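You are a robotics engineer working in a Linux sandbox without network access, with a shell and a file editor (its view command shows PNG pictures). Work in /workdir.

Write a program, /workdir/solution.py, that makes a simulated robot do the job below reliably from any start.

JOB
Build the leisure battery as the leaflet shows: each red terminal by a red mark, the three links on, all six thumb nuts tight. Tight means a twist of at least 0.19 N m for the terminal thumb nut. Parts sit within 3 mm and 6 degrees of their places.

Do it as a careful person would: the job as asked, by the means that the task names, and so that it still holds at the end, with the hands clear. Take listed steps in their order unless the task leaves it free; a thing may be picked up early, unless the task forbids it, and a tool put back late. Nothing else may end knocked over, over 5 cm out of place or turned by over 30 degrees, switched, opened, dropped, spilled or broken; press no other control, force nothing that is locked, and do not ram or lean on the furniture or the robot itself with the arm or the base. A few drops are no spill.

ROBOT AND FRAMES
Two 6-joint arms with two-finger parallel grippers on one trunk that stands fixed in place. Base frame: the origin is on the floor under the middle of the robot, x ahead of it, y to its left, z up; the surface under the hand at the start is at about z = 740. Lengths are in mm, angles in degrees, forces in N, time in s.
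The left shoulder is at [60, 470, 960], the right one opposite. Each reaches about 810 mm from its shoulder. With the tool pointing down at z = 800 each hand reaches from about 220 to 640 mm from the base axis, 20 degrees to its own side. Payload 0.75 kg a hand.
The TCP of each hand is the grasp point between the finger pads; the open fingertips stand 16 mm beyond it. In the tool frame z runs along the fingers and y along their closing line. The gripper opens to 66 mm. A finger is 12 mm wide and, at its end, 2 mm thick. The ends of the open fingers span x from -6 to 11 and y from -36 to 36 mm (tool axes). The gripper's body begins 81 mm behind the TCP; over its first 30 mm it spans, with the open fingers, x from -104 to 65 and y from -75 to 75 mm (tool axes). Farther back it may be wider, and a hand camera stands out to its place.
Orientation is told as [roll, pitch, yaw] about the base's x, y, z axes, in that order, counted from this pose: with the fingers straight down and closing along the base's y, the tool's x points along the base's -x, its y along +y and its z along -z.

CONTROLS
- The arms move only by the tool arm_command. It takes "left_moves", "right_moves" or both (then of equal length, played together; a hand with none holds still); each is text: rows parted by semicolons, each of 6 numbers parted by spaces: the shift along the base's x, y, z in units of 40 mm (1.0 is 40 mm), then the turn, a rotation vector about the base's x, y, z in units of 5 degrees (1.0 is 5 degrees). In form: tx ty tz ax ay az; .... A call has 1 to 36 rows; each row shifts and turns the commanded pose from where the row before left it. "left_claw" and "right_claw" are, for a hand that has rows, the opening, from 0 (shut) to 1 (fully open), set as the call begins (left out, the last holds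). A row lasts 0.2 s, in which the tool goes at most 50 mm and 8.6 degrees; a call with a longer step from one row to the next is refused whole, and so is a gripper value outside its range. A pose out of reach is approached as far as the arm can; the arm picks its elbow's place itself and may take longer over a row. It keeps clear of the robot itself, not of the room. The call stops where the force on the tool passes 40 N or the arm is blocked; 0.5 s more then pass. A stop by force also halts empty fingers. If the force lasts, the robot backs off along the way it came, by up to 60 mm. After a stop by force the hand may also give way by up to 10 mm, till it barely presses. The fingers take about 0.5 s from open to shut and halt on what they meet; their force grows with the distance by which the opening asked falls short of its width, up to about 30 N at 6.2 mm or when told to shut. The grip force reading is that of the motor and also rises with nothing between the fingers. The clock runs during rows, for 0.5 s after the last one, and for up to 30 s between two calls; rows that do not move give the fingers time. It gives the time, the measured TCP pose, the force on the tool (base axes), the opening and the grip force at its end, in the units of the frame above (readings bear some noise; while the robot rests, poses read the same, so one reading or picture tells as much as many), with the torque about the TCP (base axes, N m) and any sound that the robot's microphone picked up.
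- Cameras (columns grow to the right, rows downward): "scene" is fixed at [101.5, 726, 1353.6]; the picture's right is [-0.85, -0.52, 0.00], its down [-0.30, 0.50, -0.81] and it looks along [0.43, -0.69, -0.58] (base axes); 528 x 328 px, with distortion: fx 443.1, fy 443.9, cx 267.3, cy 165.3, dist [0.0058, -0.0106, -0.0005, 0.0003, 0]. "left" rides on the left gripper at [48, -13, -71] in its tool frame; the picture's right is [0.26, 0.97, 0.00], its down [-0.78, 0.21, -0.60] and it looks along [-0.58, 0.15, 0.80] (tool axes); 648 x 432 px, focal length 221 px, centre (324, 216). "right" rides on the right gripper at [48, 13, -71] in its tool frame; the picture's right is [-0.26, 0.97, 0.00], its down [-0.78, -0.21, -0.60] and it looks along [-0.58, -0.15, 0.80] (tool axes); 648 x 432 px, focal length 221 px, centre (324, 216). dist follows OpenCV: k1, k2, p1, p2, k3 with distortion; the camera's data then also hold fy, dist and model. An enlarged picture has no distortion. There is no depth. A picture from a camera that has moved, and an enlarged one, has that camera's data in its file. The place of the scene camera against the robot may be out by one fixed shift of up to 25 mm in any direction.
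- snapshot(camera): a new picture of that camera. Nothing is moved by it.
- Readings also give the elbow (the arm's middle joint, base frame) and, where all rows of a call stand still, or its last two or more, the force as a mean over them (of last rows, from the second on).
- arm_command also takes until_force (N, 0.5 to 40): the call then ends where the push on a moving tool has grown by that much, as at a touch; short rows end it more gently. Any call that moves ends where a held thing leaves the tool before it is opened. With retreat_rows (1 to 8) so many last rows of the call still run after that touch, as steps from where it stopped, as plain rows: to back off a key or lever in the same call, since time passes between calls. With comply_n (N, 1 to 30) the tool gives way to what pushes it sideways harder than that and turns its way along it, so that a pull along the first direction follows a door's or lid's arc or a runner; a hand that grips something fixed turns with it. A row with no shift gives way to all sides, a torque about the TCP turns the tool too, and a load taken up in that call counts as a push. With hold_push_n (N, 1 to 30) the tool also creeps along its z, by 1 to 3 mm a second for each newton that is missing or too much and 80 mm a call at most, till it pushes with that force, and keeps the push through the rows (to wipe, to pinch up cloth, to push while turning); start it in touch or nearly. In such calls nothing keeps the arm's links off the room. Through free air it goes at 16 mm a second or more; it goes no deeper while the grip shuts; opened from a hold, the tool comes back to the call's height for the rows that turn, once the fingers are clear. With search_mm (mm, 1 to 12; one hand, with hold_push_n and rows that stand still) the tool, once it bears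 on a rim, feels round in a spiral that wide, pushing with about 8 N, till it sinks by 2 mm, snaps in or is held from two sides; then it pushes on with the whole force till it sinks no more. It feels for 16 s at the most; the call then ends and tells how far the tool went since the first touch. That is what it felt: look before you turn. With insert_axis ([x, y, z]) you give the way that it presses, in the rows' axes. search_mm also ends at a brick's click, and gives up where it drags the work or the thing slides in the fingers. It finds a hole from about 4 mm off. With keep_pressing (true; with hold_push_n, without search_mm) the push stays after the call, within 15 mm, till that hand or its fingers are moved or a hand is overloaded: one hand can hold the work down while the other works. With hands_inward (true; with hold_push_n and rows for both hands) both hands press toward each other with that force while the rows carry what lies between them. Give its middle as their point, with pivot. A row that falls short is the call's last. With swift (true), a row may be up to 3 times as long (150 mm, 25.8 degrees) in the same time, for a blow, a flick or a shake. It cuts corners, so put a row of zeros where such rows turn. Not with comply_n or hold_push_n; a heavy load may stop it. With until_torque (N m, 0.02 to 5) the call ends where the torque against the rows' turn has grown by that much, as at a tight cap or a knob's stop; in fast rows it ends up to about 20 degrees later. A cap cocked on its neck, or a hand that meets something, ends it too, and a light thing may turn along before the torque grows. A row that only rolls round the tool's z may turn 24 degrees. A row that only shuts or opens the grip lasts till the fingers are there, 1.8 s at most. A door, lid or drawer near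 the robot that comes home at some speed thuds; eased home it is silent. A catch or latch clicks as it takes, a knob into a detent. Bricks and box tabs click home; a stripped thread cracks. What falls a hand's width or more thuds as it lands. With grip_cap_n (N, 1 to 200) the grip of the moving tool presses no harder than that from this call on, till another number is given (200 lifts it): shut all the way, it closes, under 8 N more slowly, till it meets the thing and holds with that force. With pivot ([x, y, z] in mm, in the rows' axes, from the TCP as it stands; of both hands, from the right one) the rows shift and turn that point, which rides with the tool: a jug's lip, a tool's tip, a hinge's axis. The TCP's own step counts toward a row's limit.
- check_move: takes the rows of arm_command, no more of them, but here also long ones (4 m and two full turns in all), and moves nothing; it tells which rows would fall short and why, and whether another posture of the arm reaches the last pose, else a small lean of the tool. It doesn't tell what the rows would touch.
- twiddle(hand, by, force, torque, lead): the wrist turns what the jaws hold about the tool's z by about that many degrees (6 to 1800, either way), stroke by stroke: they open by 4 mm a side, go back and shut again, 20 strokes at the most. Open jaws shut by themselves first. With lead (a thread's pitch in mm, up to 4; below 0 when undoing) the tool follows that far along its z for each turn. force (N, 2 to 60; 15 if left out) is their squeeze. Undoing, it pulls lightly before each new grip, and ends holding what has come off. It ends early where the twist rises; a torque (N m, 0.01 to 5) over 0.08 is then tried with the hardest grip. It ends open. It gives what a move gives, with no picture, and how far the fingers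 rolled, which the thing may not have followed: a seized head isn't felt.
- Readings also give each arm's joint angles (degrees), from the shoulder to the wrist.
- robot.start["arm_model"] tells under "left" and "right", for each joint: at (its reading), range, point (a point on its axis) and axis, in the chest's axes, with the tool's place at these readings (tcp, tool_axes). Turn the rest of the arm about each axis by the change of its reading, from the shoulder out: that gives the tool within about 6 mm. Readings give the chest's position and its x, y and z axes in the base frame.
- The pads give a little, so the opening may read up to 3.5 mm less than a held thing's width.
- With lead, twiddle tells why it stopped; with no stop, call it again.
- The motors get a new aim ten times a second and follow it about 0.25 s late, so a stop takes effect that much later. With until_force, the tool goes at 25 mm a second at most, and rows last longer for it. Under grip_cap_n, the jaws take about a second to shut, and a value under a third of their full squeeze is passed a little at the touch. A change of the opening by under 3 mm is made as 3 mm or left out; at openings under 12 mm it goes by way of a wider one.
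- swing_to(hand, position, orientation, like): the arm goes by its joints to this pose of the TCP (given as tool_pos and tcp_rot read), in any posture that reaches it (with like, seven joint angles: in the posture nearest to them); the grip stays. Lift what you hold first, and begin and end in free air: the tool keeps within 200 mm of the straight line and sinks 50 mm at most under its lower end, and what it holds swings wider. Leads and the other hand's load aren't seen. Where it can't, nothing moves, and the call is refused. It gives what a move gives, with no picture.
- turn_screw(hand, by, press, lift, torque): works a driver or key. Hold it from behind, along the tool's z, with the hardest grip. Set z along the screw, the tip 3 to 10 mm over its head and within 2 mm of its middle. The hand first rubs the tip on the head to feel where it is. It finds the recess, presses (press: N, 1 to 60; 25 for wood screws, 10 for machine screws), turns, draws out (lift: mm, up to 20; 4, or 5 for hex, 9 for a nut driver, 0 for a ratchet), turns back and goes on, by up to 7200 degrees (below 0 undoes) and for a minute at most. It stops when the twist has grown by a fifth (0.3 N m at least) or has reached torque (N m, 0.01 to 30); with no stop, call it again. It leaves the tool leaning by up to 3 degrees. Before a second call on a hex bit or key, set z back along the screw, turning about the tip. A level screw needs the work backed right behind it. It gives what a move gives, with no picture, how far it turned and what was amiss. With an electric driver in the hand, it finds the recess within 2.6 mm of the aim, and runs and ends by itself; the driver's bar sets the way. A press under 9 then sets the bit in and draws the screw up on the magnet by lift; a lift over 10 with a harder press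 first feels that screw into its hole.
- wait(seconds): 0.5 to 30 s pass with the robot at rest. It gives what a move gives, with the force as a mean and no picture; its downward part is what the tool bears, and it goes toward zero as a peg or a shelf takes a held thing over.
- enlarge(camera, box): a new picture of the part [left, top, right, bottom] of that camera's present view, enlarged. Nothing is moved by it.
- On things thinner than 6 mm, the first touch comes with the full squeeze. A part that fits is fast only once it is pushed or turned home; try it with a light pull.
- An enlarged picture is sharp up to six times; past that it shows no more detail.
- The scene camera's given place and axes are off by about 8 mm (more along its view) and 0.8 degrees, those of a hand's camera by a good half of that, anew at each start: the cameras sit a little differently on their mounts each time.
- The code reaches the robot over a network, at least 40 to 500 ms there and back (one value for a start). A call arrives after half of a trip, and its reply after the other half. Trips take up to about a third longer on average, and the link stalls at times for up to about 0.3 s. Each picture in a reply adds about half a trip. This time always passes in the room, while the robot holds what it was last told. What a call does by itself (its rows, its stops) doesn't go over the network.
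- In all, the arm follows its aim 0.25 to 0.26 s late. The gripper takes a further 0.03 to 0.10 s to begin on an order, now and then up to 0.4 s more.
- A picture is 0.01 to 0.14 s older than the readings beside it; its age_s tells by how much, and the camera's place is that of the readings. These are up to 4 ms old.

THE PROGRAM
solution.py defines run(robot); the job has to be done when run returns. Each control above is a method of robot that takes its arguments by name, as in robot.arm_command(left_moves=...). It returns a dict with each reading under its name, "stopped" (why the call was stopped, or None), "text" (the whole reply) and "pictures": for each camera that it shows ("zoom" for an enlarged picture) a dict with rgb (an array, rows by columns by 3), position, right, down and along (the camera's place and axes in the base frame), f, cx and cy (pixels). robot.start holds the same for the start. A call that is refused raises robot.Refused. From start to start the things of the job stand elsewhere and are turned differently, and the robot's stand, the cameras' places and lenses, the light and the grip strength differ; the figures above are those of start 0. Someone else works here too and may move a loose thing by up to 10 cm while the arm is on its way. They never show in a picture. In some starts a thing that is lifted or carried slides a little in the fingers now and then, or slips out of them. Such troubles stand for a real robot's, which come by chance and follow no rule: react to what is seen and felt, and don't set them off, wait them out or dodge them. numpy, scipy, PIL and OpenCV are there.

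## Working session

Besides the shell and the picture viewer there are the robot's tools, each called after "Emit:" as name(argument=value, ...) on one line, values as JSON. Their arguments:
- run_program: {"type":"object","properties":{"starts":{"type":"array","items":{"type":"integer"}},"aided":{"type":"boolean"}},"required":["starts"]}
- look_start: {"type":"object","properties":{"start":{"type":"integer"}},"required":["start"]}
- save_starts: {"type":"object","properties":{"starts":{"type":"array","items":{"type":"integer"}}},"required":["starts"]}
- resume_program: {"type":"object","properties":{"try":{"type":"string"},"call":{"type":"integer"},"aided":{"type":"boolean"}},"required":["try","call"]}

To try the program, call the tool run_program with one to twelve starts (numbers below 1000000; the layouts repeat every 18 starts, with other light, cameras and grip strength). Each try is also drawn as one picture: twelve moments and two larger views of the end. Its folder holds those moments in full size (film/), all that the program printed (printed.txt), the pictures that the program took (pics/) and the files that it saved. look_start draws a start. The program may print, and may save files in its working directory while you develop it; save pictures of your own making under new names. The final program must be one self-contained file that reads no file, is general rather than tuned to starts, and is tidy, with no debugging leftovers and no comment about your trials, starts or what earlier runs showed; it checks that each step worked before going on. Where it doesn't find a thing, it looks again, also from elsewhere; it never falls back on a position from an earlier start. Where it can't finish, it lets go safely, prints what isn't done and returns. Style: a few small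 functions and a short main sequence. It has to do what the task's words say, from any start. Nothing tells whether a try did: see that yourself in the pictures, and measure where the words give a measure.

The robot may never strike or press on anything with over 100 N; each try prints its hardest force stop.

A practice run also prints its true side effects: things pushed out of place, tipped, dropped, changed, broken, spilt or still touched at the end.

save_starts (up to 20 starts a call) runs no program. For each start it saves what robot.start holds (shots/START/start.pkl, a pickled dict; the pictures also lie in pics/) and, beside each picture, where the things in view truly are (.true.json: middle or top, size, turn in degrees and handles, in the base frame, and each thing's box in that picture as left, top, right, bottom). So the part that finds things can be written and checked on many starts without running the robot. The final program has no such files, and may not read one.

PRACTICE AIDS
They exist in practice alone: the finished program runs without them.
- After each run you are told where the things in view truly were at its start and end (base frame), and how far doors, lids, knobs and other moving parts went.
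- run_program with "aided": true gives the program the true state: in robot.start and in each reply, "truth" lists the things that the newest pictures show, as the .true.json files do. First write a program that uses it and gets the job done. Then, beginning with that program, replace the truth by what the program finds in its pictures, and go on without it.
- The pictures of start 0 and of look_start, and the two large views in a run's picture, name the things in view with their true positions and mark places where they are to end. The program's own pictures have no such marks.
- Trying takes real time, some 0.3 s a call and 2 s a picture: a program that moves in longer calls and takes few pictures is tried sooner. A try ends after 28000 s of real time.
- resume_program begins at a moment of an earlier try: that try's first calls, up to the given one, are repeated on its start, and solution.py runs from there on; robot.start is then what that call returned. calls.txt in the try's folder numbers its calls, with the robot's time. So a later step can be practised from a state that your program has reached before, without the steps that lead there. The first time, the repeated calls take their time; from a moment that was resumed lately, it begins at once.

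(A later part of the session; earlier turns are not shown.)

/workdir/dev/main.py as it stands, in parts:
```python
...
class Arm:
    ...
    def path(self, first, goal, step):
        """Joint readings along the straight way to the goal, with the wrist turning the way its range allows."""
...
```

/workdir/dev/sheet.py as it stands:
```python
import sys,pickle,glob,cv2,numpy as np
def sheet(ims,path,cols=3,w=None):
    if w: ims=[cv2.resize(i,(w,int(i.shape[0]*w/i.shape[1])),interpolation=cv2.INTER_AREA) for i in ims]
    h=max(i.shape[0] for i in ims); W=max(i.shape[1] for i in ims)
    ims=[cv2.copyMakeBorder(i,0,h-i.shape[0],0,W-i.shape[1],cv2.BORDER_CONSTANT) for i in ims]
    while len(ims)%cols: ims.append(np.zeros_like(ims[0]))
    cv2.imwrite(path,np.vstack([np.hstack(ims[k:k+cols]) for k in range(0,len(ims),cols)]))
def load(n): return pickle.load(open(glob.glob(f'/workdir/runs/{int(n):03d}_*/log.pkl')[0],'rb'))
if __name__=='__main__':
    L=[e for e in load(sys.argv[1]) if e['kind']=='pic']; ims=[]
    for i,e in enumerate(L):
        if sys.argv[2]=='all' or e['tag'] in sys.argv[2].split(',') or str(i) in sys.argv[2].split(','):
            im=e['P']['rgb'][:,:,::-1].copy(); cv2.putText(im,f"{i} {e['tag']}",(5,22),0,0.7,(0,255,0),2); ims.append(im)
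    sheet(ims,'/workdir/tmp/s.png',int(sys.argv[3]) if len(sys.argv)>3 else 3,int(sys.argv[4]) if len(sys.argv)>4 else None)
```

```bash
cd /workdir; cat src/e_hands.py src/f_plan.py
```

```text
# ---------------------------------------------------------------- taking and carrying

TILTS = (0, 15, 25, 35)
CARRY_REACH = 520.0


def hand_points(gap):
    """Points on the outside of the fingers, the gripper's body and the camera, in the tool frame."""
    fingers = [(x, s * (gap / 2 + y), z) for z, xs, thick in
               ((16, (-6, 11), 3), (-10, (-11, 14), 14), (-40, (-22, 0, 21), 32), (-70, (-32, 0, 24), 45))
               for x in xs for y in (0, thick) for s in (1, -1)]
    body = product(np.linspace(-104, 65, 10), np.linspace(-75, 75, 9), (-81, -115))
    return np.array([*fingers, *body, *product((35, 62), (-28, 0, 28), [-63])])


def depths(heights, points):
    """How deep the points lie in what stands on the table (below zero: by how much they clear it)."""
    return heights[grid_index(points)] + TABLE - points[..., 2]


class Grip:
    """A way to hold a thing. pose is the tool's in the thing's frame: the fingertips at the height tips, the pads
    over the place at; clear is how far the hand has to rise for the fingertips to be over the thing's top."""

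    def __init__(self, yaw, tilt, tips, width, opening, clear, at=(0, 0)):
        pose = spin(z=yaw) @ spin(y=-tilt) @ DOWN
        lowest = apply(pose, [(-3, 0, 16), (9, 0, 16)])[:, 2].min()
        self.pose = frame(np.r_[at - apply(pose, (2.5, 0, 11))[:2], tips - lowest], pose[:3, :3])
        self.width, self.opening, self.clear = width, opening, clear
        self.hand, self.awkward = apply(self.pose, hand_points(opening)), tilt + 0.15 * np.hypot(*at)

    def cost(self, arm, pose, heights):
        """How awkward the grip is for that arm on a thing at that pose; infinite where it can't be had."""
        tool = pose @ self.pose
        span = max(arm.span(tool), arm.span(shift(z=self.clear + 10) @ tool))
        depth = depths(heights, apply(pose, self.hand)).max() if span < 590 else np.inf
        if depth > 8:
            return np.inf
        return self.awkward + 8 * max(depth + 6, 0) + max(span - 560, 0) + abs(arm.solve(tool)[5]) / 30


FITTING_GRIPS = {
    "cell": [Grip(yaw, 0, 84.5, 16, 34, 18) for yaw in (90, -90)],
    "link": [Grip(yaw, 0, 2.5, 18, 36, 11) for yaw in (0, 180)],
    "nut": [Grip(yaw, 0, 13.5, 25, 40, 9) for yaw in range(0, 360, 30)]}
MOVING_GRIPS = {
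    "case": [Grip(yaw, tilt, 28, 4.8, 32, 20, (x, y))
             for yaw, tilt, x, y in product((90, -90), TILTS, (-64, -18, 28), (-20, 0, 20))]
    + [Grip(yaw, tilt, 28, 13.5, 40, 20, (x, y)) for yaw, tilt, x, y in product((0, 180), TILTS[:3], BAY_X, (-52, 52))],
    "cell": [Grip(yaw, tilt, 45, 40, 66, 57, (0, y)) for yaw, tilt, y in product((90, -90), TILTS, (-25, 0, 25))],
    "link": [Grip(yaw, tilt, 2, 18, 38, 12) for yaw, tilt in product((0, 180), TILTS)]
    + [Grip(yaw, tilt, 4, 16, 36, 10) for yaw, tilt in product((90, -90), TILTS)],
    "nut": [Grip(yaw, tilt, 9, 25, 44, 14) for yaw, tilt in product(range(0, 360, 30), TILTS)]}


def travel(bench, arm, goal, claw=None):
    """Takes the hand to the goal over the top of whatever is in the way, with the other hand out of the way."""
    other = bench.right if arm is bench.left else bench.left
    if min(apart(other.pose, goal), apart(other.pose, arm.pose)) < 340 and other.pose[1, 3] * other.sign < 400:
        bench.park(other)
    points, start = hand_points(max(arm.gap, claw or 0)), arm.pose
    if arm.load:
        points = np.vstack([points, apply(arm.hold, outline(arm.load.shape))])
    heights = bench.terrain([arm.load], 16)[0]
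    way = [arm.forward(q + arm.bias) for q in arm.path(arm.joints, goal, 12)]
    top = max(pose[2, 3] + depths(heights, apply(pose, points)).max() for pose in way) + 20
    top = min(max(top, goal[2, 3], min(start[2, 3], goal[2, 3] + 60)), 1060)
    over = [shift(z=max(top - start[2, 3], 0)) @ start, shift(z=top - goal[2, 3]) @ goal]
    if arm.move(*over, claw=claw) or arm.reach(goal, 4, tries=2):
        raise Trouble("the %s arm was stopped on its way" % arm.side)


def outline(shape):
    """Points round the foot of the shape, about 10 mm apart."""
    corners = Thing(shape, np.eye(4)).corners()[[0, 2, 6, 4]]
    return np.vstack([np.linspace(a, b, int(np.linalg.norm(b - a) / 10) + 2)
                      for a, b in zip(corners, np.roll(corners, 1, 0))])


def locate(bench, arm, thing):
    """Finds the thing in a close picture and levels the arm's bias on it."""
    view = look(arm, thing.corners(22))
    others = [(t.shape, t.pose) for t in bench.things if t is not thing]
    best = track(view, thing.shape, thing.pose, others, 1.5)
    if not best.sure:
        best = (spot(view, thing.shape, thing.pose[:2, 3], 25, others) or [best])[0]
    DBG("locate", best.shape.name, best.share, best.count, (best.pose - thing.pose)[:3, 3], np.degrees(best.pose[:2, 2]), view=view, items=[(best.shape, best.pose)])  #DBG
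    turned = (yaw_of(inv(thing.pose) @ best.pose) + thing.shape.turns / 2) % thing.shape.turns - thing.shape.turns / 2
    if not best.sure or abs(turned) > 25:
        raise Trouble("the %s is not where it was" % thing.shape.name)
    if thing.shape in CELLS and max(match(view, shape, best.pose, others)[0] for shape in CELLS) > best.share + 0.03:
        raise Trouble("that is not the %s" % thing.shape.name)
    level(best)
    bench.note(thing, upright(*best.footing[:2, 3], yaw_of(thing.pose) + turned))


def take(bench, arm, thing, grip):
    """Closes the fingers on the thing, aiming by two close pictures."""
    travel(bench, arm, shift(z=grip.clear + 25) @ thing.pose @ grip.pose, claw=grip.opening + 16)
    locate(bench, arm, thing)
    arm.reach(shift(z=grip.clear + 5) @ thing.pose @ grip.pose, 2, tries=2, claw=grip.opening)
    locate(bench, arm, thing)
    stopped = arm.reach(thing.pose @ grip.pose, 1.2, (0, 0, 12), tries=4, step=10) or arm.grasp(0)
    DBG("grasp", thing.shape.name, arm.gap, arm.squeeze, (inv(thing.pose @ grip.pose) @ arm.pose)[:3, 3])  #DBG
    if stopped or not -4 < arm.gap - grip.width < 3:
        raise Trouble("the fingers missed the %s" % thing.shape.name)
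    arm.load, arm.grip, arm.hold, thing.home = thing, grip, inv(arm.pose) @ thing.pose, thing.pose


def pick(bench, arm, thing, grip):
    take(bench, arm, thing, grip)
    arm.move(shift(z=20) @ arm.pose, step=10, weight=float(thing.shape.heavy))


def let_go(arm):
    """Opens the fingers and lifts them clear of what they held."""
    arm.load, arm.weight = None, 0.0
    arm.grasp(arm.grip.opening)
    arm.move(shift(z=arm.grip.clear + 20) @ arm.pose, step=15)


def put(bench, arm, pose):
    """Stands the held thing on the table at that pose."""
    thing = arm.load
    travel(bench, arm, shift(z=20) @ pose @ inv(arm.hold))
    view = look(arm, apply(arm.pose @ arm.hold, 1.5 * outline(thing.shape) + thing.shape.middle))
    held = track(view, thing.shape, view.tool @ arm.hold, lean=6, height=4)
    DBG("put", held.share, held.count, (inv(arm.hold) @ inv(view.tool) @ held.pose)[:3, 3], lean_of(held.pose), view=view, items=[(held.shape, held.pose)])  #DBG
    if held.sure:
        arm.hold = inv(view.tool) @ held.pose
    arm.move(shift(z=5) @ pose @ inv(arm.hold), step=8)
    arm.move(shift(z=-4) @ pose @ inv(arm.hold), step=4, weight=0.0)
    bench.note(thing, pose)
    let_go(arm)


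def drag(bench, arm, thing, grip, way):
    """Slides the thing over the table by that way."""
    goal = shift(*way) @ thing.pose
    take(bench, arm, thing, grip)
    for _ in range(4):
        arm.move(goal @ inv(arm.hold), step=8)
        DBG("drag", (arm.pose @ arm.hold - goal)[:3, 3], arm.gap, np.array(arm.reply[arm.side + "_contact_force"]))  #DBG
        if apart(arm.pose @ arm.hold, goal) < 8:
            break
    reached = arm.pose @ arm.hold
    bench.note(thing, upright(*reached[:2, 3], yaw_of(reached)))
    let_go(arm)
    locate(bench, arm, thing)


# ---------------------------------------------------------------- making room and bringing things within reach

HANDOVER = np.array([340.0, -10.0])


def ranked_grips(arms, grips, pose, heights):
    """The arms and grips that can take a thing at that pose, as (cost, arm, grip), the handiest first."""
    options = [(grip.cost(arm, pose, heights), arm, grip) for arm in arms for grip in grips]
    return sorted((o for o in options if o[0] < np.inf), key=lambda o: o[0])


def too_far(bench, thing, pose, limit=CARRY_REACH):
    """Whether the left arm could not bear a cell at the thing's place, or over one of its bays."""
    places = [(x, 0, 0) for x in BAY_X] if thing is bench.case else [(0, 0, 0)]
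    return thing.shape.heavy and bench.left.distance(apply(pose, places)).max() > limit


def free_places(bench, thing, reserved):
    """Poses on the usable table where the thing has room all round, the nearest first."""
    free = bench.usable & ~reserved & (bench.terrain([thing], 10)[0] < 0)
    room, edge = ndimage.distance_transform_edt(free) * GRID, outline(thing.shape)
    places = CORNER + np.argwhere(room[::3, ::3] > 10 + abs(edge[:, :2]).max(0).min()) * 3 * GRID
    for place in sorted(places, key=lambda p: np.linalg.norm(p - thing.pose[:2, 3])):
        for turned in [0] if thing.shape is NUT else (0, 30, -30, 60, -60, 90):
            pose = upright(*place, yaw_of(thing.pose) + turned)
            if room[grid_index(apply(pose, edge))].min() > 10 and not too_far(bench, thing, pose, CARRY_REACH - 12):
                yield pose


def plan_carry(bench, thing, reserved=np.False_, for_fitting=False):
    """The arm, grip and free place with which to set the thing aside or, for fitting, near the left arm."""
    kind, heights = thing.shape.kind, bench.terrain([thing], 12)[0]
    arms, grips = ([bench.left], FITTING_GRIPS) if thing.shape.heavy else (bench.arms, MOVING_GRIPS)
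    options = ranked_grips(arms, grips[kind], thing.pose, bench.terrain([thing])[0])[:10]
    least, best = np.inf, None
    for pose in free_places(bench, thing, reserved) if options else ():
        total, reach = apart(pose, thing.pose) / 30, bench.left.distance(pose[:3, 3])
        if total + options[0][0] + 8 > least:
            break
        if for_fitting and reach > 640:
            continue
        cost, arm, grip = min(((c + g.cost(a, pose, heights), a, g) for c, a, g in options), key=lambda o: o[0])
        if for_fitting and total + cost < least:
            total += min(reach / 5, *(g.cost(bench.left, pose, heights) for g in FITTING_GRIPS[kind]))
        if total + cost < least:
            least, best = total + cost, (arm, thing, grip, pose)
    return best


def carry(bench, arm, thing, grip, pose):
    DBG("carry", thing.shape.name, arm.side, grip.awkward, thing.pose[:2, 3], pose[:2, 3])  #DBG
    pick(bench, arm, thing, grip)
    put(bench, arm, pose)


def plan_clearing(bench, blockers, swept):
    """How to carry each of the things out of the swept area, or None if they don't all find a place."""
    plans, poses = [], [thing.pose for thing in blockers]
    for thing in blockers:
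        plans.append(plan_carry(bench, thing, ndimage.binary_dilation(swept, iterations=3)))
        thing.pose = plans[-1][3] if plans[-1] else thing.pose
    for thing, pose in zip(blockers, poses):
        thing.pose = pose
    return plans if all(plans) else None


def ways_in(bench, thing):
    """Straight slides that bring the thing near the left arm, as (cost, things in the way, area swept, slide)."""
    heights, owners = bench.terrain([thing], 15)
    edge, start = apply(thing.pose, outline(thing.shape)), covered(thing.corners(18))
    options = ranked_grips(bench.arms, MOVING_GRIPS[thing.shape.kind], thing.pose, bench.terrain([thing])[0])
    for way in np.mgrid[-300:100:12.0, -60:360:12.0, 0:1].reshape(3, -1).T:
        goal = shift(*way) @ thing.pose
        if too_far(bench, thing, goal, CARRY_REACH - 18) or not too_far(bench, thing, goal, CARRY_REACH - 110):
            continue
        usable = [o for o in options[:8] if o[1].span(shift(z=o[2].clear) @ goal @ o[2].pose) < 580]
        for cost, arm, grip in usable[:3] if bench.usable[grid_index(edge + way)].all() else ():
            steps = np.linspace(0 * way, way, int(np.linalg.norm(way) / 14) + 2)[1:, None]
            points = np.vstack([edge, apply(thing.pose, grip.hand)]) + steps
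            met = points[(depths(heights, points) > -5) & ~start[grid_index(points)]]
            blockers = [bench.things[k] if k >= 0 else None for k in np.unique(owners[grid_index(met)])]
            if all(t and t.seat is None and t is not bench.case and not too_far(bench, t, t.pose) for t in blockers):
                crowding = max(130 - np.linalg.norm((edge + way)[:, :2] - HANDOVER, axis=1).min(), 0)
                cost += np.linalg.norm(way) / 2 + 100 * len(blockers) + (crowding if thing is bench.case else 0)
                yield cost, blockers, covered(points[points[..., 2] < TABLE + 110]), (arm, thing, grip, way)


def gather(bench):
    """Slides the case and the cells that stand too far off towards the left arm, first clearing their way."""
    for _ in range(10):
        far = [t for t in bench.loose() if too_far(bench, t, t.pose)]
        if not far:
            return
        ways = sorted((way for thing in far for way in ways_in(bench, thing)), key=lambda way: way[0])
        plans = ((plan_clearing(bench, blockers, swept), slide) for _, blockers, swept, slide in ways[:600:3])
        clearing, slide = next((plan for plan in plans if plan[0] is not None), (None, None))
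        if slide is None:
            break
        DBG("gather", slide[1].shape.name, slide[0].side, slide[2].awkward, slide[2].width, slide[3][:2], len(clearing))  #DBG
        for plan in clearing:
            carry(bench, *plan)
        drag(bench, *slide)
    raise Trouble("the case or a cell stays out of reach")


def fetch(bench, shape, seat):
    """Has the left hand pick up a part of that shape. Gives the seat, turned as suits the wrist."""
    arm = bench.left
    seats = [seat @ spin(z=turned) for turned in range(0, 360, max(shape.turns, 10))]
    for _ in range(3):
        parts, options = [t for t in bench.loose() if t.shape is shape], []
        if not parts:
            raise Trouble("no loose %s is to be seen" % shape.name)
        for part in parts:
            for cost, _, grip in ranked_grips([arm], FITTING_GRIPS[shape.kind], part.pose, bench.terrain([part])[0]):
                for tool, turned in ((bench.case.pose @ s @ grip.pose, s) for s in seats):
                    if arm.span(tool) < 590 and cost < 60:
                        roll = arm.solve(tool)[5]
                        options.append((cost + abs(roll + 160 if shape is NUT else roll) / 20, part, grip, turned))
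        if options:
            cost, part, grip, turned = min(options, key=lambda option: option[0])
            DBG("fetch", part.shape.name, cost, part.pose[:2, 3])  #DBG
            pick(bench, arm, part, grip)
            return turned
        plans = (plan_carry(bench, t, for_fitting=True) for t in sorted(parts, key=lambda t: arm.distance(t.pose[:3, 3])))
        plan = next(filter(None, plans), None)
        if plan:
            carry(bench, *plan)
    raise Trouble("the left hand gets no hold on a %s" % shape.name)
```

```bash
cd /workdir; cat src/g_build.py; cat dev/mk.py dev/ed.py dev/ov.py dev/calls.py dev/replay.py; ls dev
```

```text
# ---------------------------------------------------------------- building

TIGHT, WRIST_FRICTION = 0.19, 0.07
NUT_TURNS, WRIST_RANGE = 6.0, 165.0


def compare(bench, arm, part, seat):
    """Looks at the part and the battery together; gives how far the part lies off its seat."""
    case = bench.case
    if arm.load:
        part.pose = arm.pose @ arm.hold
    below = RIM - FLOOR if part.shape.heavy else 0
    around = apply(case.pose @ seat, list(product((-75, 75), (-55, 55), [below])))
    view = look(arm, np.vstack([apply(part.pose, part.shape.edges[:, :3]), around]))
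    battery = track(view, bench.battery(part), case.pose, [(part.shape, part.pose)])
    guess = view.tool @ arm.hold if arm.load else battery.pose @ inv(case.pose) @ part.pose
    seen = track(view, part.shape, guess, [(battery.shape, battery.pose)], lean=4 if arm.load else 1, height=4)
    error = inv(battery.pose @ seat) @ seen.pose
    DBG("compare", seen.share, seen.count, battery.share, battery.count, "err", error[:3, 3], turn_of(error[:3, :3]), "case", (battery.pose - case.pose)[:3, 3], "hold", (inv(view.tool) @ seen.pose)[:3, 3], view=view, items=[(seen.shape, seen.pose), (battery.shape, battery.pose)])  #DBG
    if battery.share < 0.6 or battery.count < 50:
        raise Trouble("the case is not where it was")
    if seen.share < 0.6:
        raise Trouble("the %s is not as it should be" % part.shape.name)
    arm.hold = inv(view.tool) @ seen.pose
    level(battery)
    bench.note(case, battery.footing)
    part.pose = case.pose @ seat @ error
    return error[:3, 3]


def holding(bench, arm, seat, offset):
    """The tool's pose that has the held part off its seat by that offset, given in the case's axes."""
    return bench.case.pose @ frame(seat[:3, 3]) @ offset @ frame(rotation=seat[:3, :3]) @ inv(arm.hold)


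def height_over(bench, arm, seat):
    return (inv(bench.case.pose @ seat) @ arm.pose @ arm.hold)[2, 3]


def lower(bench, arm, seat, end, step, patience=3):
    """Creeps down towards that height over the seat, righting the aim at each step, until the part bears."""
    stalls = 0
    while height_over(bench, arm, seat) > end and stalls < patience:
        height = height_over(bench, arm, seat)
        if arm.move(holding(bench, arm, seat, shift(z=height - step)), step=step):
            break
        stalls = stalls + 1 if height - height_over(bench, arm, seat) < 1 else 0
        DBG("lower", (inv(bench.case.pose @ seat) @ arm.pose @ arm.hold)[:3, 3], np.array(arm.reply[arm.side + "_contact_force"]))  #DBG


def insert_cell(bench, arm, seat):
    """Dips one corner of the cell into the bay, feels for the walls, rights the cell and lets it down."""
    def at(x, y, z, tipped=0):
        return holding(bench, arm, seat, shift(x, y, RIM - FLOOR + z) @ spin(-3 * tipped, 5 * tipped))
    cell = arm.load
    travel(bench, arm, at(18, 0, 22))
    for attempt in range(6):
        compare(bench, arm, cell, seat)
        arm.reach(at(0, -3, 14, 1), 2, arm.hold[:3, 3], step=10, tries=2)
        compare(bench, arm, cell, seat)
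        arm.reach(at(-2.5, -3, 8, 1), 1.5, arm.hold[:3, 3], step=10, tries=2)
        for goal, step in ((at(-2.5, -3, -2, 1), 4), (at(3, 3, -4, 1), 2), (at(1, 1, -16), 3)):
            arm.move(goal, step=step)
        DBG("dip", attempt, height_over(bench, arm, seat) - RIM + FLOOR)  #DBG
        if height_over(bench, arm, seat) < RIM - FLOOR - 8:
            lower(bench, arm, seat, -3, 6, 2)
            if compare(bench, arm, cell, seat)[2] < 2.5:
                DBG("RESULT cell", attempt)  #DBG
                return
        arm.reach(at(3, 0, 16), 4, step=8, tries=3)
    raise Trouble("the %s does not go into its bay" % cell.shape.name)


def set_on_studs(bench, arm, seat):
    """Lowers the held link or nut onto its studs, lifting it and aiming anew when it lands on their tips."""
    part = arm.load
    start, end, low_enough = (16, -3, 7.5) if part.shape is NUT else (18, 0.5, 3.5)
    travel(bench, arm, holding(bench, arm, seat, shift(z=start + 12)))
    for attempt in range(10):
        compare(bench, arm, part, seat)
        arm.reach(holding(bench, arm, seat, shift(z=start)), 1.5, arm.hold[:3, 3], step=10, tries=2)
        compare(bench, arm, part, seat)
        lower(bench, arm, seat, end, 2.3)
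        error = compare(bench, arm, part, seat)
        if error[2] < low_enough and np.hypot(*error[:2]) < 2.8:
            DBG("RESULT", part.shape.name, attempt, error)  #DBG
            return
        arm.reach(holding(bench, arm, seat, shift(z=start + 4)), 3, step=6, tries=3)
    raise Trouble("the %s does not go onto its stud" % part.shape.name)


def regrip(bench, arm, nut):
    """Lets go of the nut, turns the wrist back above it and comes down round it again. Gives the nut's height."""
    def over(height):
        place = apply(bench.case.pose @ nut.seat, (0, 0, height + 16))
        return upright(*place[:2], yaw_of(arm.pose @ DOWN), place[2]) @ DOWN @ shift(-2.5)
    arm.load = None
    arm.grasp(37)
    arm.roll(-WRIST_RANGE, first=arm.rows([over(33)], 8))
    height = compare(bench, arm, nut, nut.seat)[2]
    arm.move(over(height + 26), step=10)
    arm.reach(over(height + 15.5), 1.3, (0, 0, 12), tries=3, step=6)
    return height


def snug(arm):
    """Turns on by a few degrees at a time until the twist is well over what is asked. Gives the twist felt."""
    felt = [0.0, 0.0]
    while len(felt) < 10 and min(felt[-2:]) < 0.3 and max(felt) < 0.4 and arm.joints[5] < 168 and arm.gap > 22:
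        arm.roll(arm.joints[5] + 3)
        felt.append(arm.twist)
    DBG("snug", np.array(felt[2:]) * 100, arm.gap)  #DBG
    return max(np.mean(sorted(felt)[-2:]), max(felt) - 0.08) - WRIST_FRICTION


def tighten(bench, arm, nut):
    """Runs the nut down stroke by stroke, slowly near the end, until it is low and the twist shows it tight."""
    turns, height = 0.0, NUT_TURNS
    if not arm.load:
        travel(bench, arm, shift(z=25) @ nut.pose @ arm.grip.pose, claw=37)
    for stroke in range(16):
        if stroke or not arm.load:
            height = regrip(bench, arm, nut)
        before, near_end = arm.joints[5], turns > NUT_TURNS - 1.4 or height < 0.3
        stopped = arm.roll(WRIST_RANGE, 10.5 if near_end else 24, [STILL] * 2, claw=0, until_torque=0.15)
        turns += (arm.joints[5] - before) / 360
        DBG("stroke", stroke, height, turns, arm.gap, arm.twist, (inv(bench.case.pose @ nut.seat) @ arm.pose)[:3, 3])  #DBG
        if stopped and snug(arm) > TIGHT:
            DBG("RESULT tight", turns)  #DBG
            return let_go(arm)
    raise Trouble("the nut does not come tight")


def install(bench, shape, seat):
    """Puts a part of that shape on that seat, unless one is there, and checks that it sits."""
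    arm = bench.left
    part = next((t for t in bench.seated() if t.shape is shape and apart(t.seat, seat) < 1), None)
    if part is None:
        gather(bench)
        seat = fetch(bench, shape, seat)
        part = arm.load
        (insert_cell if shape.heavy else set_on_studs)(bench, arm, seat)
        part.seat = seat
    if shape is NUT:
        tighten(bench, arm, part)
    elif arm.load:
        let_go(arm)
    else:
        travel(bench, arm, shift(z=50) @ part.pose @ arm.grip.pose, claw=50)
    error = compare(bench, arm, part, part.seat)
    if abs(error).max() > 3:
        raise Trouble("the %s does not sit right" % shape.name)


def free_hands(bench):
    """Stands what a hand still holds back where it was taken from, and opens both hands."""
    for arm in bench.arms:
        if arm.load and arm.load.seat is None and arm.load is not bench.case:
            arm.move(shift(z=25) @ arm.pose, step=8)
            put(bench, arm, arm.load.home)
        arm.load, arm.weight = None, 0.0
        if arm.pose[2, 3] < 950:
            arm.grasp(max(arm.gap + 12, 34))


STEPS = ([(shape, shift(x, 0, FLOOR) @ spin(z=90 - 90 * side))
          for shape, x, side in zip((MINUS_CELL, LINK_CELL, LINK_CELL, PLUS_CELL), BAY_X, STUD_SIDE)]
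         + [(LINK, shift(BAY_X[bay] + 23, STUD_Y * STUD_SIDE[bay], WASHER)) for bay in range(3)]
         + [(NUT, shift(BAY_X[bay + k], STUD_Y * STUD_SIDE[bay], WASHER + 2.5)) for bay in range(3) for k in (0, 1)])


def run(robot):
    robot = TAP(robot)  #DBG
    bench, steps, troubles, lost = Bench(robot), list(STEPS), 0, True
    while steps and troubles < 3:
        try:
            if lost:
                free_hands(bench)
                bench.survey()
            lost = False
            install(bench, *steps[0])
            steps.pop(0)
            DBG("DONE", len(steps), max(a.reply["t"] for a in bench.arms), save=bench)  #DBG
        except (Trouble, robot.Refused) as trouble:
            print("Looking again:", trouble)
            DBG("TROUBLE", len(steps), trouble)  #DBG
            troubles, lost = troubles + 1, True
    free_hands(bench)
    for arm in bench.arms:
        bench.park(arm, 66)
    print("Not done: " + ", ".join(shape.name for shape, _ in steps) if steps else "The battery is built.")
import glob,sys
src="".join(open(f).read() for f in sorted(glob.glob('/workdir/src/[a-z]_*.py')))
open('/workdir/dev/main.py','w').write(src.replace("TABLE = 740.0","from dbg import DBG, TAP\nTABLE = 740.0",1))
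open('/workdir/dev/final.py','w').write("".join(l for l in src.splitlines(True) if not l.rstrip().endswith('#DBG')))
import glob
def sub(a,b,count=1):
    hits=[f for f in sorted(glob.glob('/workdir/src/[a-z]_*.py')) if a in open(f).read()]
    assert len(hits)==1,(hits,a)
    s=open(hits[0]).read(); assert s.count(a)==count,(s.count(a),a); open(hits[0],'w').write(s.replace(a,b))
def func(name,new):
    """replaces a top-level function or a method"""
    import re
    for f in sorted(glob.glob('/workdir/src/[a-z]_*.py')):
        L=open(f).read().split('\n')
        ind=len(new)-len(new.lstrip(' '))
        for i,l in enumerate(L):
            if re.match(r' {%d}(def|class) %s\b'%(ind,name),l):
                j=i+1
                while j<len(L) and (not L[j].strip() or len(L[j])-len(L[j].lstrip())>ind): j+=1
                while not L[j-1].strip(): j-=1
                L[i:j]=new.rstrip('\n').split('\n'); open(f,'w').write('\n'.join(L)); return
    raise KeyError(name)
"""ov.py RUN[_start] from to [cols] [width] [pattern]"""
import sys,glob,cv2,os
from sheet import sheet
a=sys.argv; r=a[1].split('_'); d=glob.glob('/workdir/runs/%03d_start%s'%(int(r[0]),r[1] if len(r)>1 else '*'))[0] if a[1]!='re' else '/workdir/tmp/re'
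F=[f for f in sorted(glob.glob(d+'/ov/*.jpg')) if int(a[2])<=int(os.path.basename(f)[:4])<=int(a[3]) and (len(a)<7 or any(p in f for p in a[6].split(',')))]
sheet([cv2.imread(f) for f in F[:20]],'/workdir/tmp/s.png',int(a[4]) if len(a)>4 else 3,int(a[5]) if len(a)>5 else None); print(len(F))
"""calls.py RUN from to"""
import sys; sys.path[:0]=['/workdir/dev']
from replay import *
np.set_printoptions(precision=1,suppress=True,linewidth=200)
R=recs(sys.argv[1])
for n in range(int(sys.argv[2]),min(int(sys.argv[3])+1,len(R))):
    name,k,r=R[n]
    if name in('snapshot','enlarge'): print(n,name); continue
    s='right' if 'right_moves' in k or k.get('hand')=='right' else 'left'
    o={a:(round(b,2) if isinstance(b,float) else b) for a,b in k.items() if 'moves' not in a}
    rows=np.array([[float(v) for v in x.split()] for x in k[s+'_moves'].split(';')]) if s+'_moves' in k else np.zeros((0,6))
    extra=' | '.join(l for l in r['text'].splitlines() if not l.startswith(('left_','right_','chest','t:','left joints','right joints')))[:300]
    print(n,s[0],name if name!='arm_command' else len(rows),rows.sum(0)*[40,40,40,5,5,5],o or '','->',r[s+'_tool_pos'],r[s+'_tcp_rot'],'F',r[s+'_contact_force'],'gap',r[s+'_finger_gap'],extra)
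"""offline replay of a tap.pkl: replay.py RUN[_start] -> runs solution.run on the recorded replies"""
import sys,glob,pickle,os,numpy as np
sys.path[:0]=['/workdir/dev','/workdir']
from tap import unpack
class End(BaseException): pass
class Refused(Exception): pass
def rdir(r):
    r=str(r).split('_'); return glob.glob('/workdir/runs/%03d_start%s'%(int(r[0]),r[1] if len(r)>1 else '*'))[0]
def recs(r):
    out=[]
    with open(rdir(r)+'/tap.pkl','rb') as f:
        while True:
            try: out.append(pickle.load(f))
            except (EOFError,pickle.UnpicklingError): return [o for o in out if o[0]!='note']
class Replay:
    Refused=Refused
    def __init__(s,r,until=None):
        s.R=recs(r); s.start=unpack(s.R[0][2]); s.n=0; s.until=until or len(s.R)-1; s.last=s.start
    def note(s,**k): pass
    def __getattr__(s,name):
        def f(**k):
            if s.n>=s.until or s.R[s.n+1][0]!=name: raise End(s.n,name)
            s.n+=1; s.last=unpack(s.R[s.n][2]); return s.last
        return f
def setup(r,until=None):
    import dbg,shutil
    shutil.rmtree('/workdir/tmp/re',ignore_errors=True); os.makedirs('/workdir/tmp/re'); dbg.STATE.update(dir='/workdir/tmp/re',f=None)
    robot=dbg.STATE['tap']=Replay(r,until); return robot
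__pycache__
calls.py
data.py
dbg.py
ed.py
final.py
fit0.py
fit1.py
fit2.py
lay.py
lib.py
main.py
mk.py
ov.py
replay.py
sheet.py
tap.py
tplan.py
tsurvey.py
vis.py
xp.py
```

```bash
cd /workdir; cat dev/dbg.py dev/tap.py; for s in 0 1 3 11 12 15; do echo == $s; grep -E "TROUBLE|locate|survey" runs/027_start$s/dbg.txt | cut -c1-150 | awk '/TROUBLE/{print prev; print $0} {prev=$0}'; done
```

```text
import numpy as np, cv2, os
np.set_printoptions(precision=1, suppress=True, linewidth=200)
STATE=dict(tap=None,n=0,f=None,dir='.',pics=True)
def fmt(a): return '%.2f'%a if isinstance(a,(float,np.floating)) else str(a)
def TAP(robot):
    from tap import Tap
    if STATE['tap'] is None: STATE['tap']=Tap(robot)
    return STATE['tap']
def draw_map(B,extra=None):
    from main import CORNER,GRID
    h,o=B.terrain(); im=np.zeros((*h.shape,3),np.uint8); im[:]=np.clip(h,0,255)[...,None]*np.array([.3,.3,.8])+40
    im[B.bare]=(150,190,210); im[B.usable]=(170,235,200); im[o>=0]=(200,100,0)
    if extra is not None: im[extra]=im[extra]//2+np.array([100,0,100],np.uint8)
    im=np.ascontiguousarray(im); c=(np.array([60,470])-CORNER)/GRID; cv2.circle(im,(int(c[1]),int(c[0])),int(515/GRID),(0,0,0),1)
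    return cv2.resize(im[::-1,::-1],None,fx=2,fy=2,interpolation=cv2.INTER_NEAREST)
def dump(B,path):
    import pickle
    pickle.dump(dict(arms=[{k:v for k,v in a.__dict__.items() if k in('mount','usual_bias','bias','slack','hold','weight')} for a in B.arms],things=[(t.shape.name,t.pose,t.home,t.seat) for t in B.things],bare=B.bare,usable=B.usable,surveys=B.surveys),open(path,'wb'))
def DBG(*a,view=None,items=(),others=(),bench=None,save=None):
    if STATE['tap'] is None: return
    if STATE['f'] is None: STATE['f']=open(STATE['dir']+'/dbg.txt','w'); os.makedirs(STATE['dir']+'/ov',exist_ok=True)
    n=STATE['tap'].n; s='%d '%n+' '.join(map(fmt,a)); STATE['f'].write(s+'\n'); STATE['f'].flush()
    if bench is not None: cv2.imwrite(STATE['dir']+'/ov/%04d_map.jpg'%n,draw_map(bench))
    if (save or bench) is not None: dump(save or bench,STATE['dir']+'/ov/%04d_state.pkl'%n)
    if view is not None and STATE['pics']:
        cv2.imwrite(STATE['dir']+'/ov/%04d_%s.jpg'%(n,a[0].split()[0]),paint(view,items,others=others,text=s[:64]))
def paint(v,items=(),k=1,others=(),mask=False,text=None):
    from main import seek_edges,apply
    im=np.clip(v.rgb[:,:,::-1]*255,0,255).astype(np.uint8)
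    if mask: im[v.clear==0]=im[v.clear==0]//2+np.array([60,0,60],np.uint8)
    im=cv2.resize(im,None,fx=k,fy=k,interpolation=cv2.INTER_CUBIC)
    for shape,pose,*lab in items:
        e=shape.edges[v.visible(shape,pose,list(others)+[(i[0],i[1]) for i in items if i[1] is not pose])]
        if not len(e): continue
        _,_,off,st=seek_edges(v,e,pose,1.0); U=v.pixels(apply(pose,e[:,:3]))
        for u,o,s in zip(U,off,st):
            cv2.circle(im,tuple(np.round(((u+0.5)*k-0.5)*4).astype(int).tolist()),6,(0,255,0) if abs(o)<1.8 and s>0.03 else (255,0,255),-1,cv2.LINE_AA,2)
        if lab: cv2.putText(im,lab[0],tuple((U.mean(0)*k+10).astype(int).tolist()),0,0.5,(255,0,0),1)
    if text: cv2.putText(im,text,(4,18),0,0.55,(0,0,0),3); cv2.putText(im,text,(4,18),0,0.55,(0,255,255),1)
    return im
"""records every call, for offline replay"""
import pickle, numpy as np, cv2, time, glob, copy
def pack(r):
    r=dict(r)
    if r.get('pictures'):
        r['pictures']={k:{**P,'rgb':cv2.imencode('.png',np.asarray(P['rgb']),[cv2.IMWRITE_PNG_COMPRESSION,1])[1]} for k,P in r['pictures'].items()}
    return r
def unpack(r):
    r=dict(r)
    if r.get('pictures'):
        r['pictures']={k:{**P,'rgb':cv2.imdecode(P['rgb'],cv2.IMREAD_COLOR)} for k,P in r['pictures'].items()}
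    return r
class Tap:
    def __init__(s,robot):
        s.robot=robot; s.start=robot.start; s.Refused=robot.Refused; s.f=open('tap.pkl','wb'); s.n=0; s.put('start',{},robot.start); s.last=robot.start
    def put(s,name,k,r): pickle.dump((name,k,pack(r)),s.f); s.f.flush()
    def note(s,**k): s.put('note',k,{})
    def __getattr__(s,name):
        def f(**k):
            r=getattr(s.robot,name)(**k); s.n+=1; s.put(name,k,r); s.last=r; return r
        return f
def rundir(n): return glob.glob(f'/workdir/runs/{int(n):03d}_*')[0]
def records(n):
    out=[]
    with open(rundir(n)+'/tap.pkl','rb') as f:
        while True:
            try: out.append(pickle.load(f))
            except (EOFError,pickle.UnpicklingError): return out
== 0
167 locate plus cell 0.83 126 [ 0.  -0.4 -0. ] [-0.   0.2]
190 TROUBLE 10 the plus cell does not sit right
190 TROUBLE 10 the plus cell does not sit right
258 TROUBLE 10 the case is not to be seen
333 locate link 0.74 50 [ 0.4 -1.8 -2.7] [-1.1  0.2]
333 TROUBLE 9 the link is not where it was
== 1
31 locate case 0.02 153 [-16.   -2.9   2.8] [0.2 0.6]
31 TROUBLE 13 the case is not where it was
81 locate link 0.94 62 [-0.1  0.1  0.3] [-0.1 -0.1]
81 TROUBLE 13 the link is not where it was
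294 locate link 0.71 66 [1.3 1.1 0.3] [-0.2  0.6]
294 TROUBLE 8 the link is not where it was
== 3
152 locate link 0.91 64 [0.6 0.6 0.3] [-0.4 -0.2]
172 TROUBLE 9 the case is not where it was
215 locate link 0.76 55 [ 0.4 -0.  -0.1] [-0.4  0. ]
215 TROUBLE 9 the link is not where it was
250 locate link 0.88 64 [0.6 0.2 0.1] [-0.5 -0.1]
265 TROUBLE 9 the link is not as it should be
== 11
71 locate link cell 0.89 152 [ 1.2  0.6 -0.3] [-0.5 -0.2]
76 TROUBLE 13 the fingers missed the link cell
150 locate link cell 0.86 152 [ 1.4  0.7 -0.2] [-0.6 -0.2]
155 TROUBLE 13 the fingers missed the link cell
190 locate link cell 0.88 152 [1.3 0.8 0.2] [-0.5 -0.3]
195 TROUBLE 13 the fingers missed the link cell
== 12
88 locate case 1.00 86 [-5.6 -0.4 -0. ] [ 0.8 -0.2]
88 TROUBLE 13 the case is not where it was
121 locate case 1.00 84 [ 0.5 -1.  -0.4] [-0.3 -0. ]
121 TROUBLE 13 the case is not where it was
154 locate case 1.00 83 [ 0.4 -1.  -0.5] [-0.3 -0.1]
154 TROUBLE 13 the case is not where it was
== 15
334 locate link 0.81 54 [0.  0.1 0.4] [0.3 0.1]
334 TROUBLE 7 the link is not where it was
334 TROUBLE 7 the link is not where it was
404 TROUBLE 7 the case is not to be seen
404 TROUBLE 7 the case is not to be seen
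470 TROUBLE 7 the case is not to be seen
```

```bash
cd /workdir; python3 - <<'E'
import sys,glob,cv2
sys.path.insert(0,'dev')
from sheet import sheet
F=['0/ov/0333_locate','1/ov/0031_locate','1/ov/0081_locate','1/ov/0294_locate','3/ov/0172_compare','3/ov/0215_locate','3/ov/0265_compare','12/ov/0088_locate','15/ov/0334_locate','0/ov/0190_compare','11/ov/0071_locate','12/ov/0121_locate']
sheet([cv2.imread('runs/027_start'+f+'.jpg') for f in F],'tmp/s.png',3,560)
E
```

```text
(no output)
```

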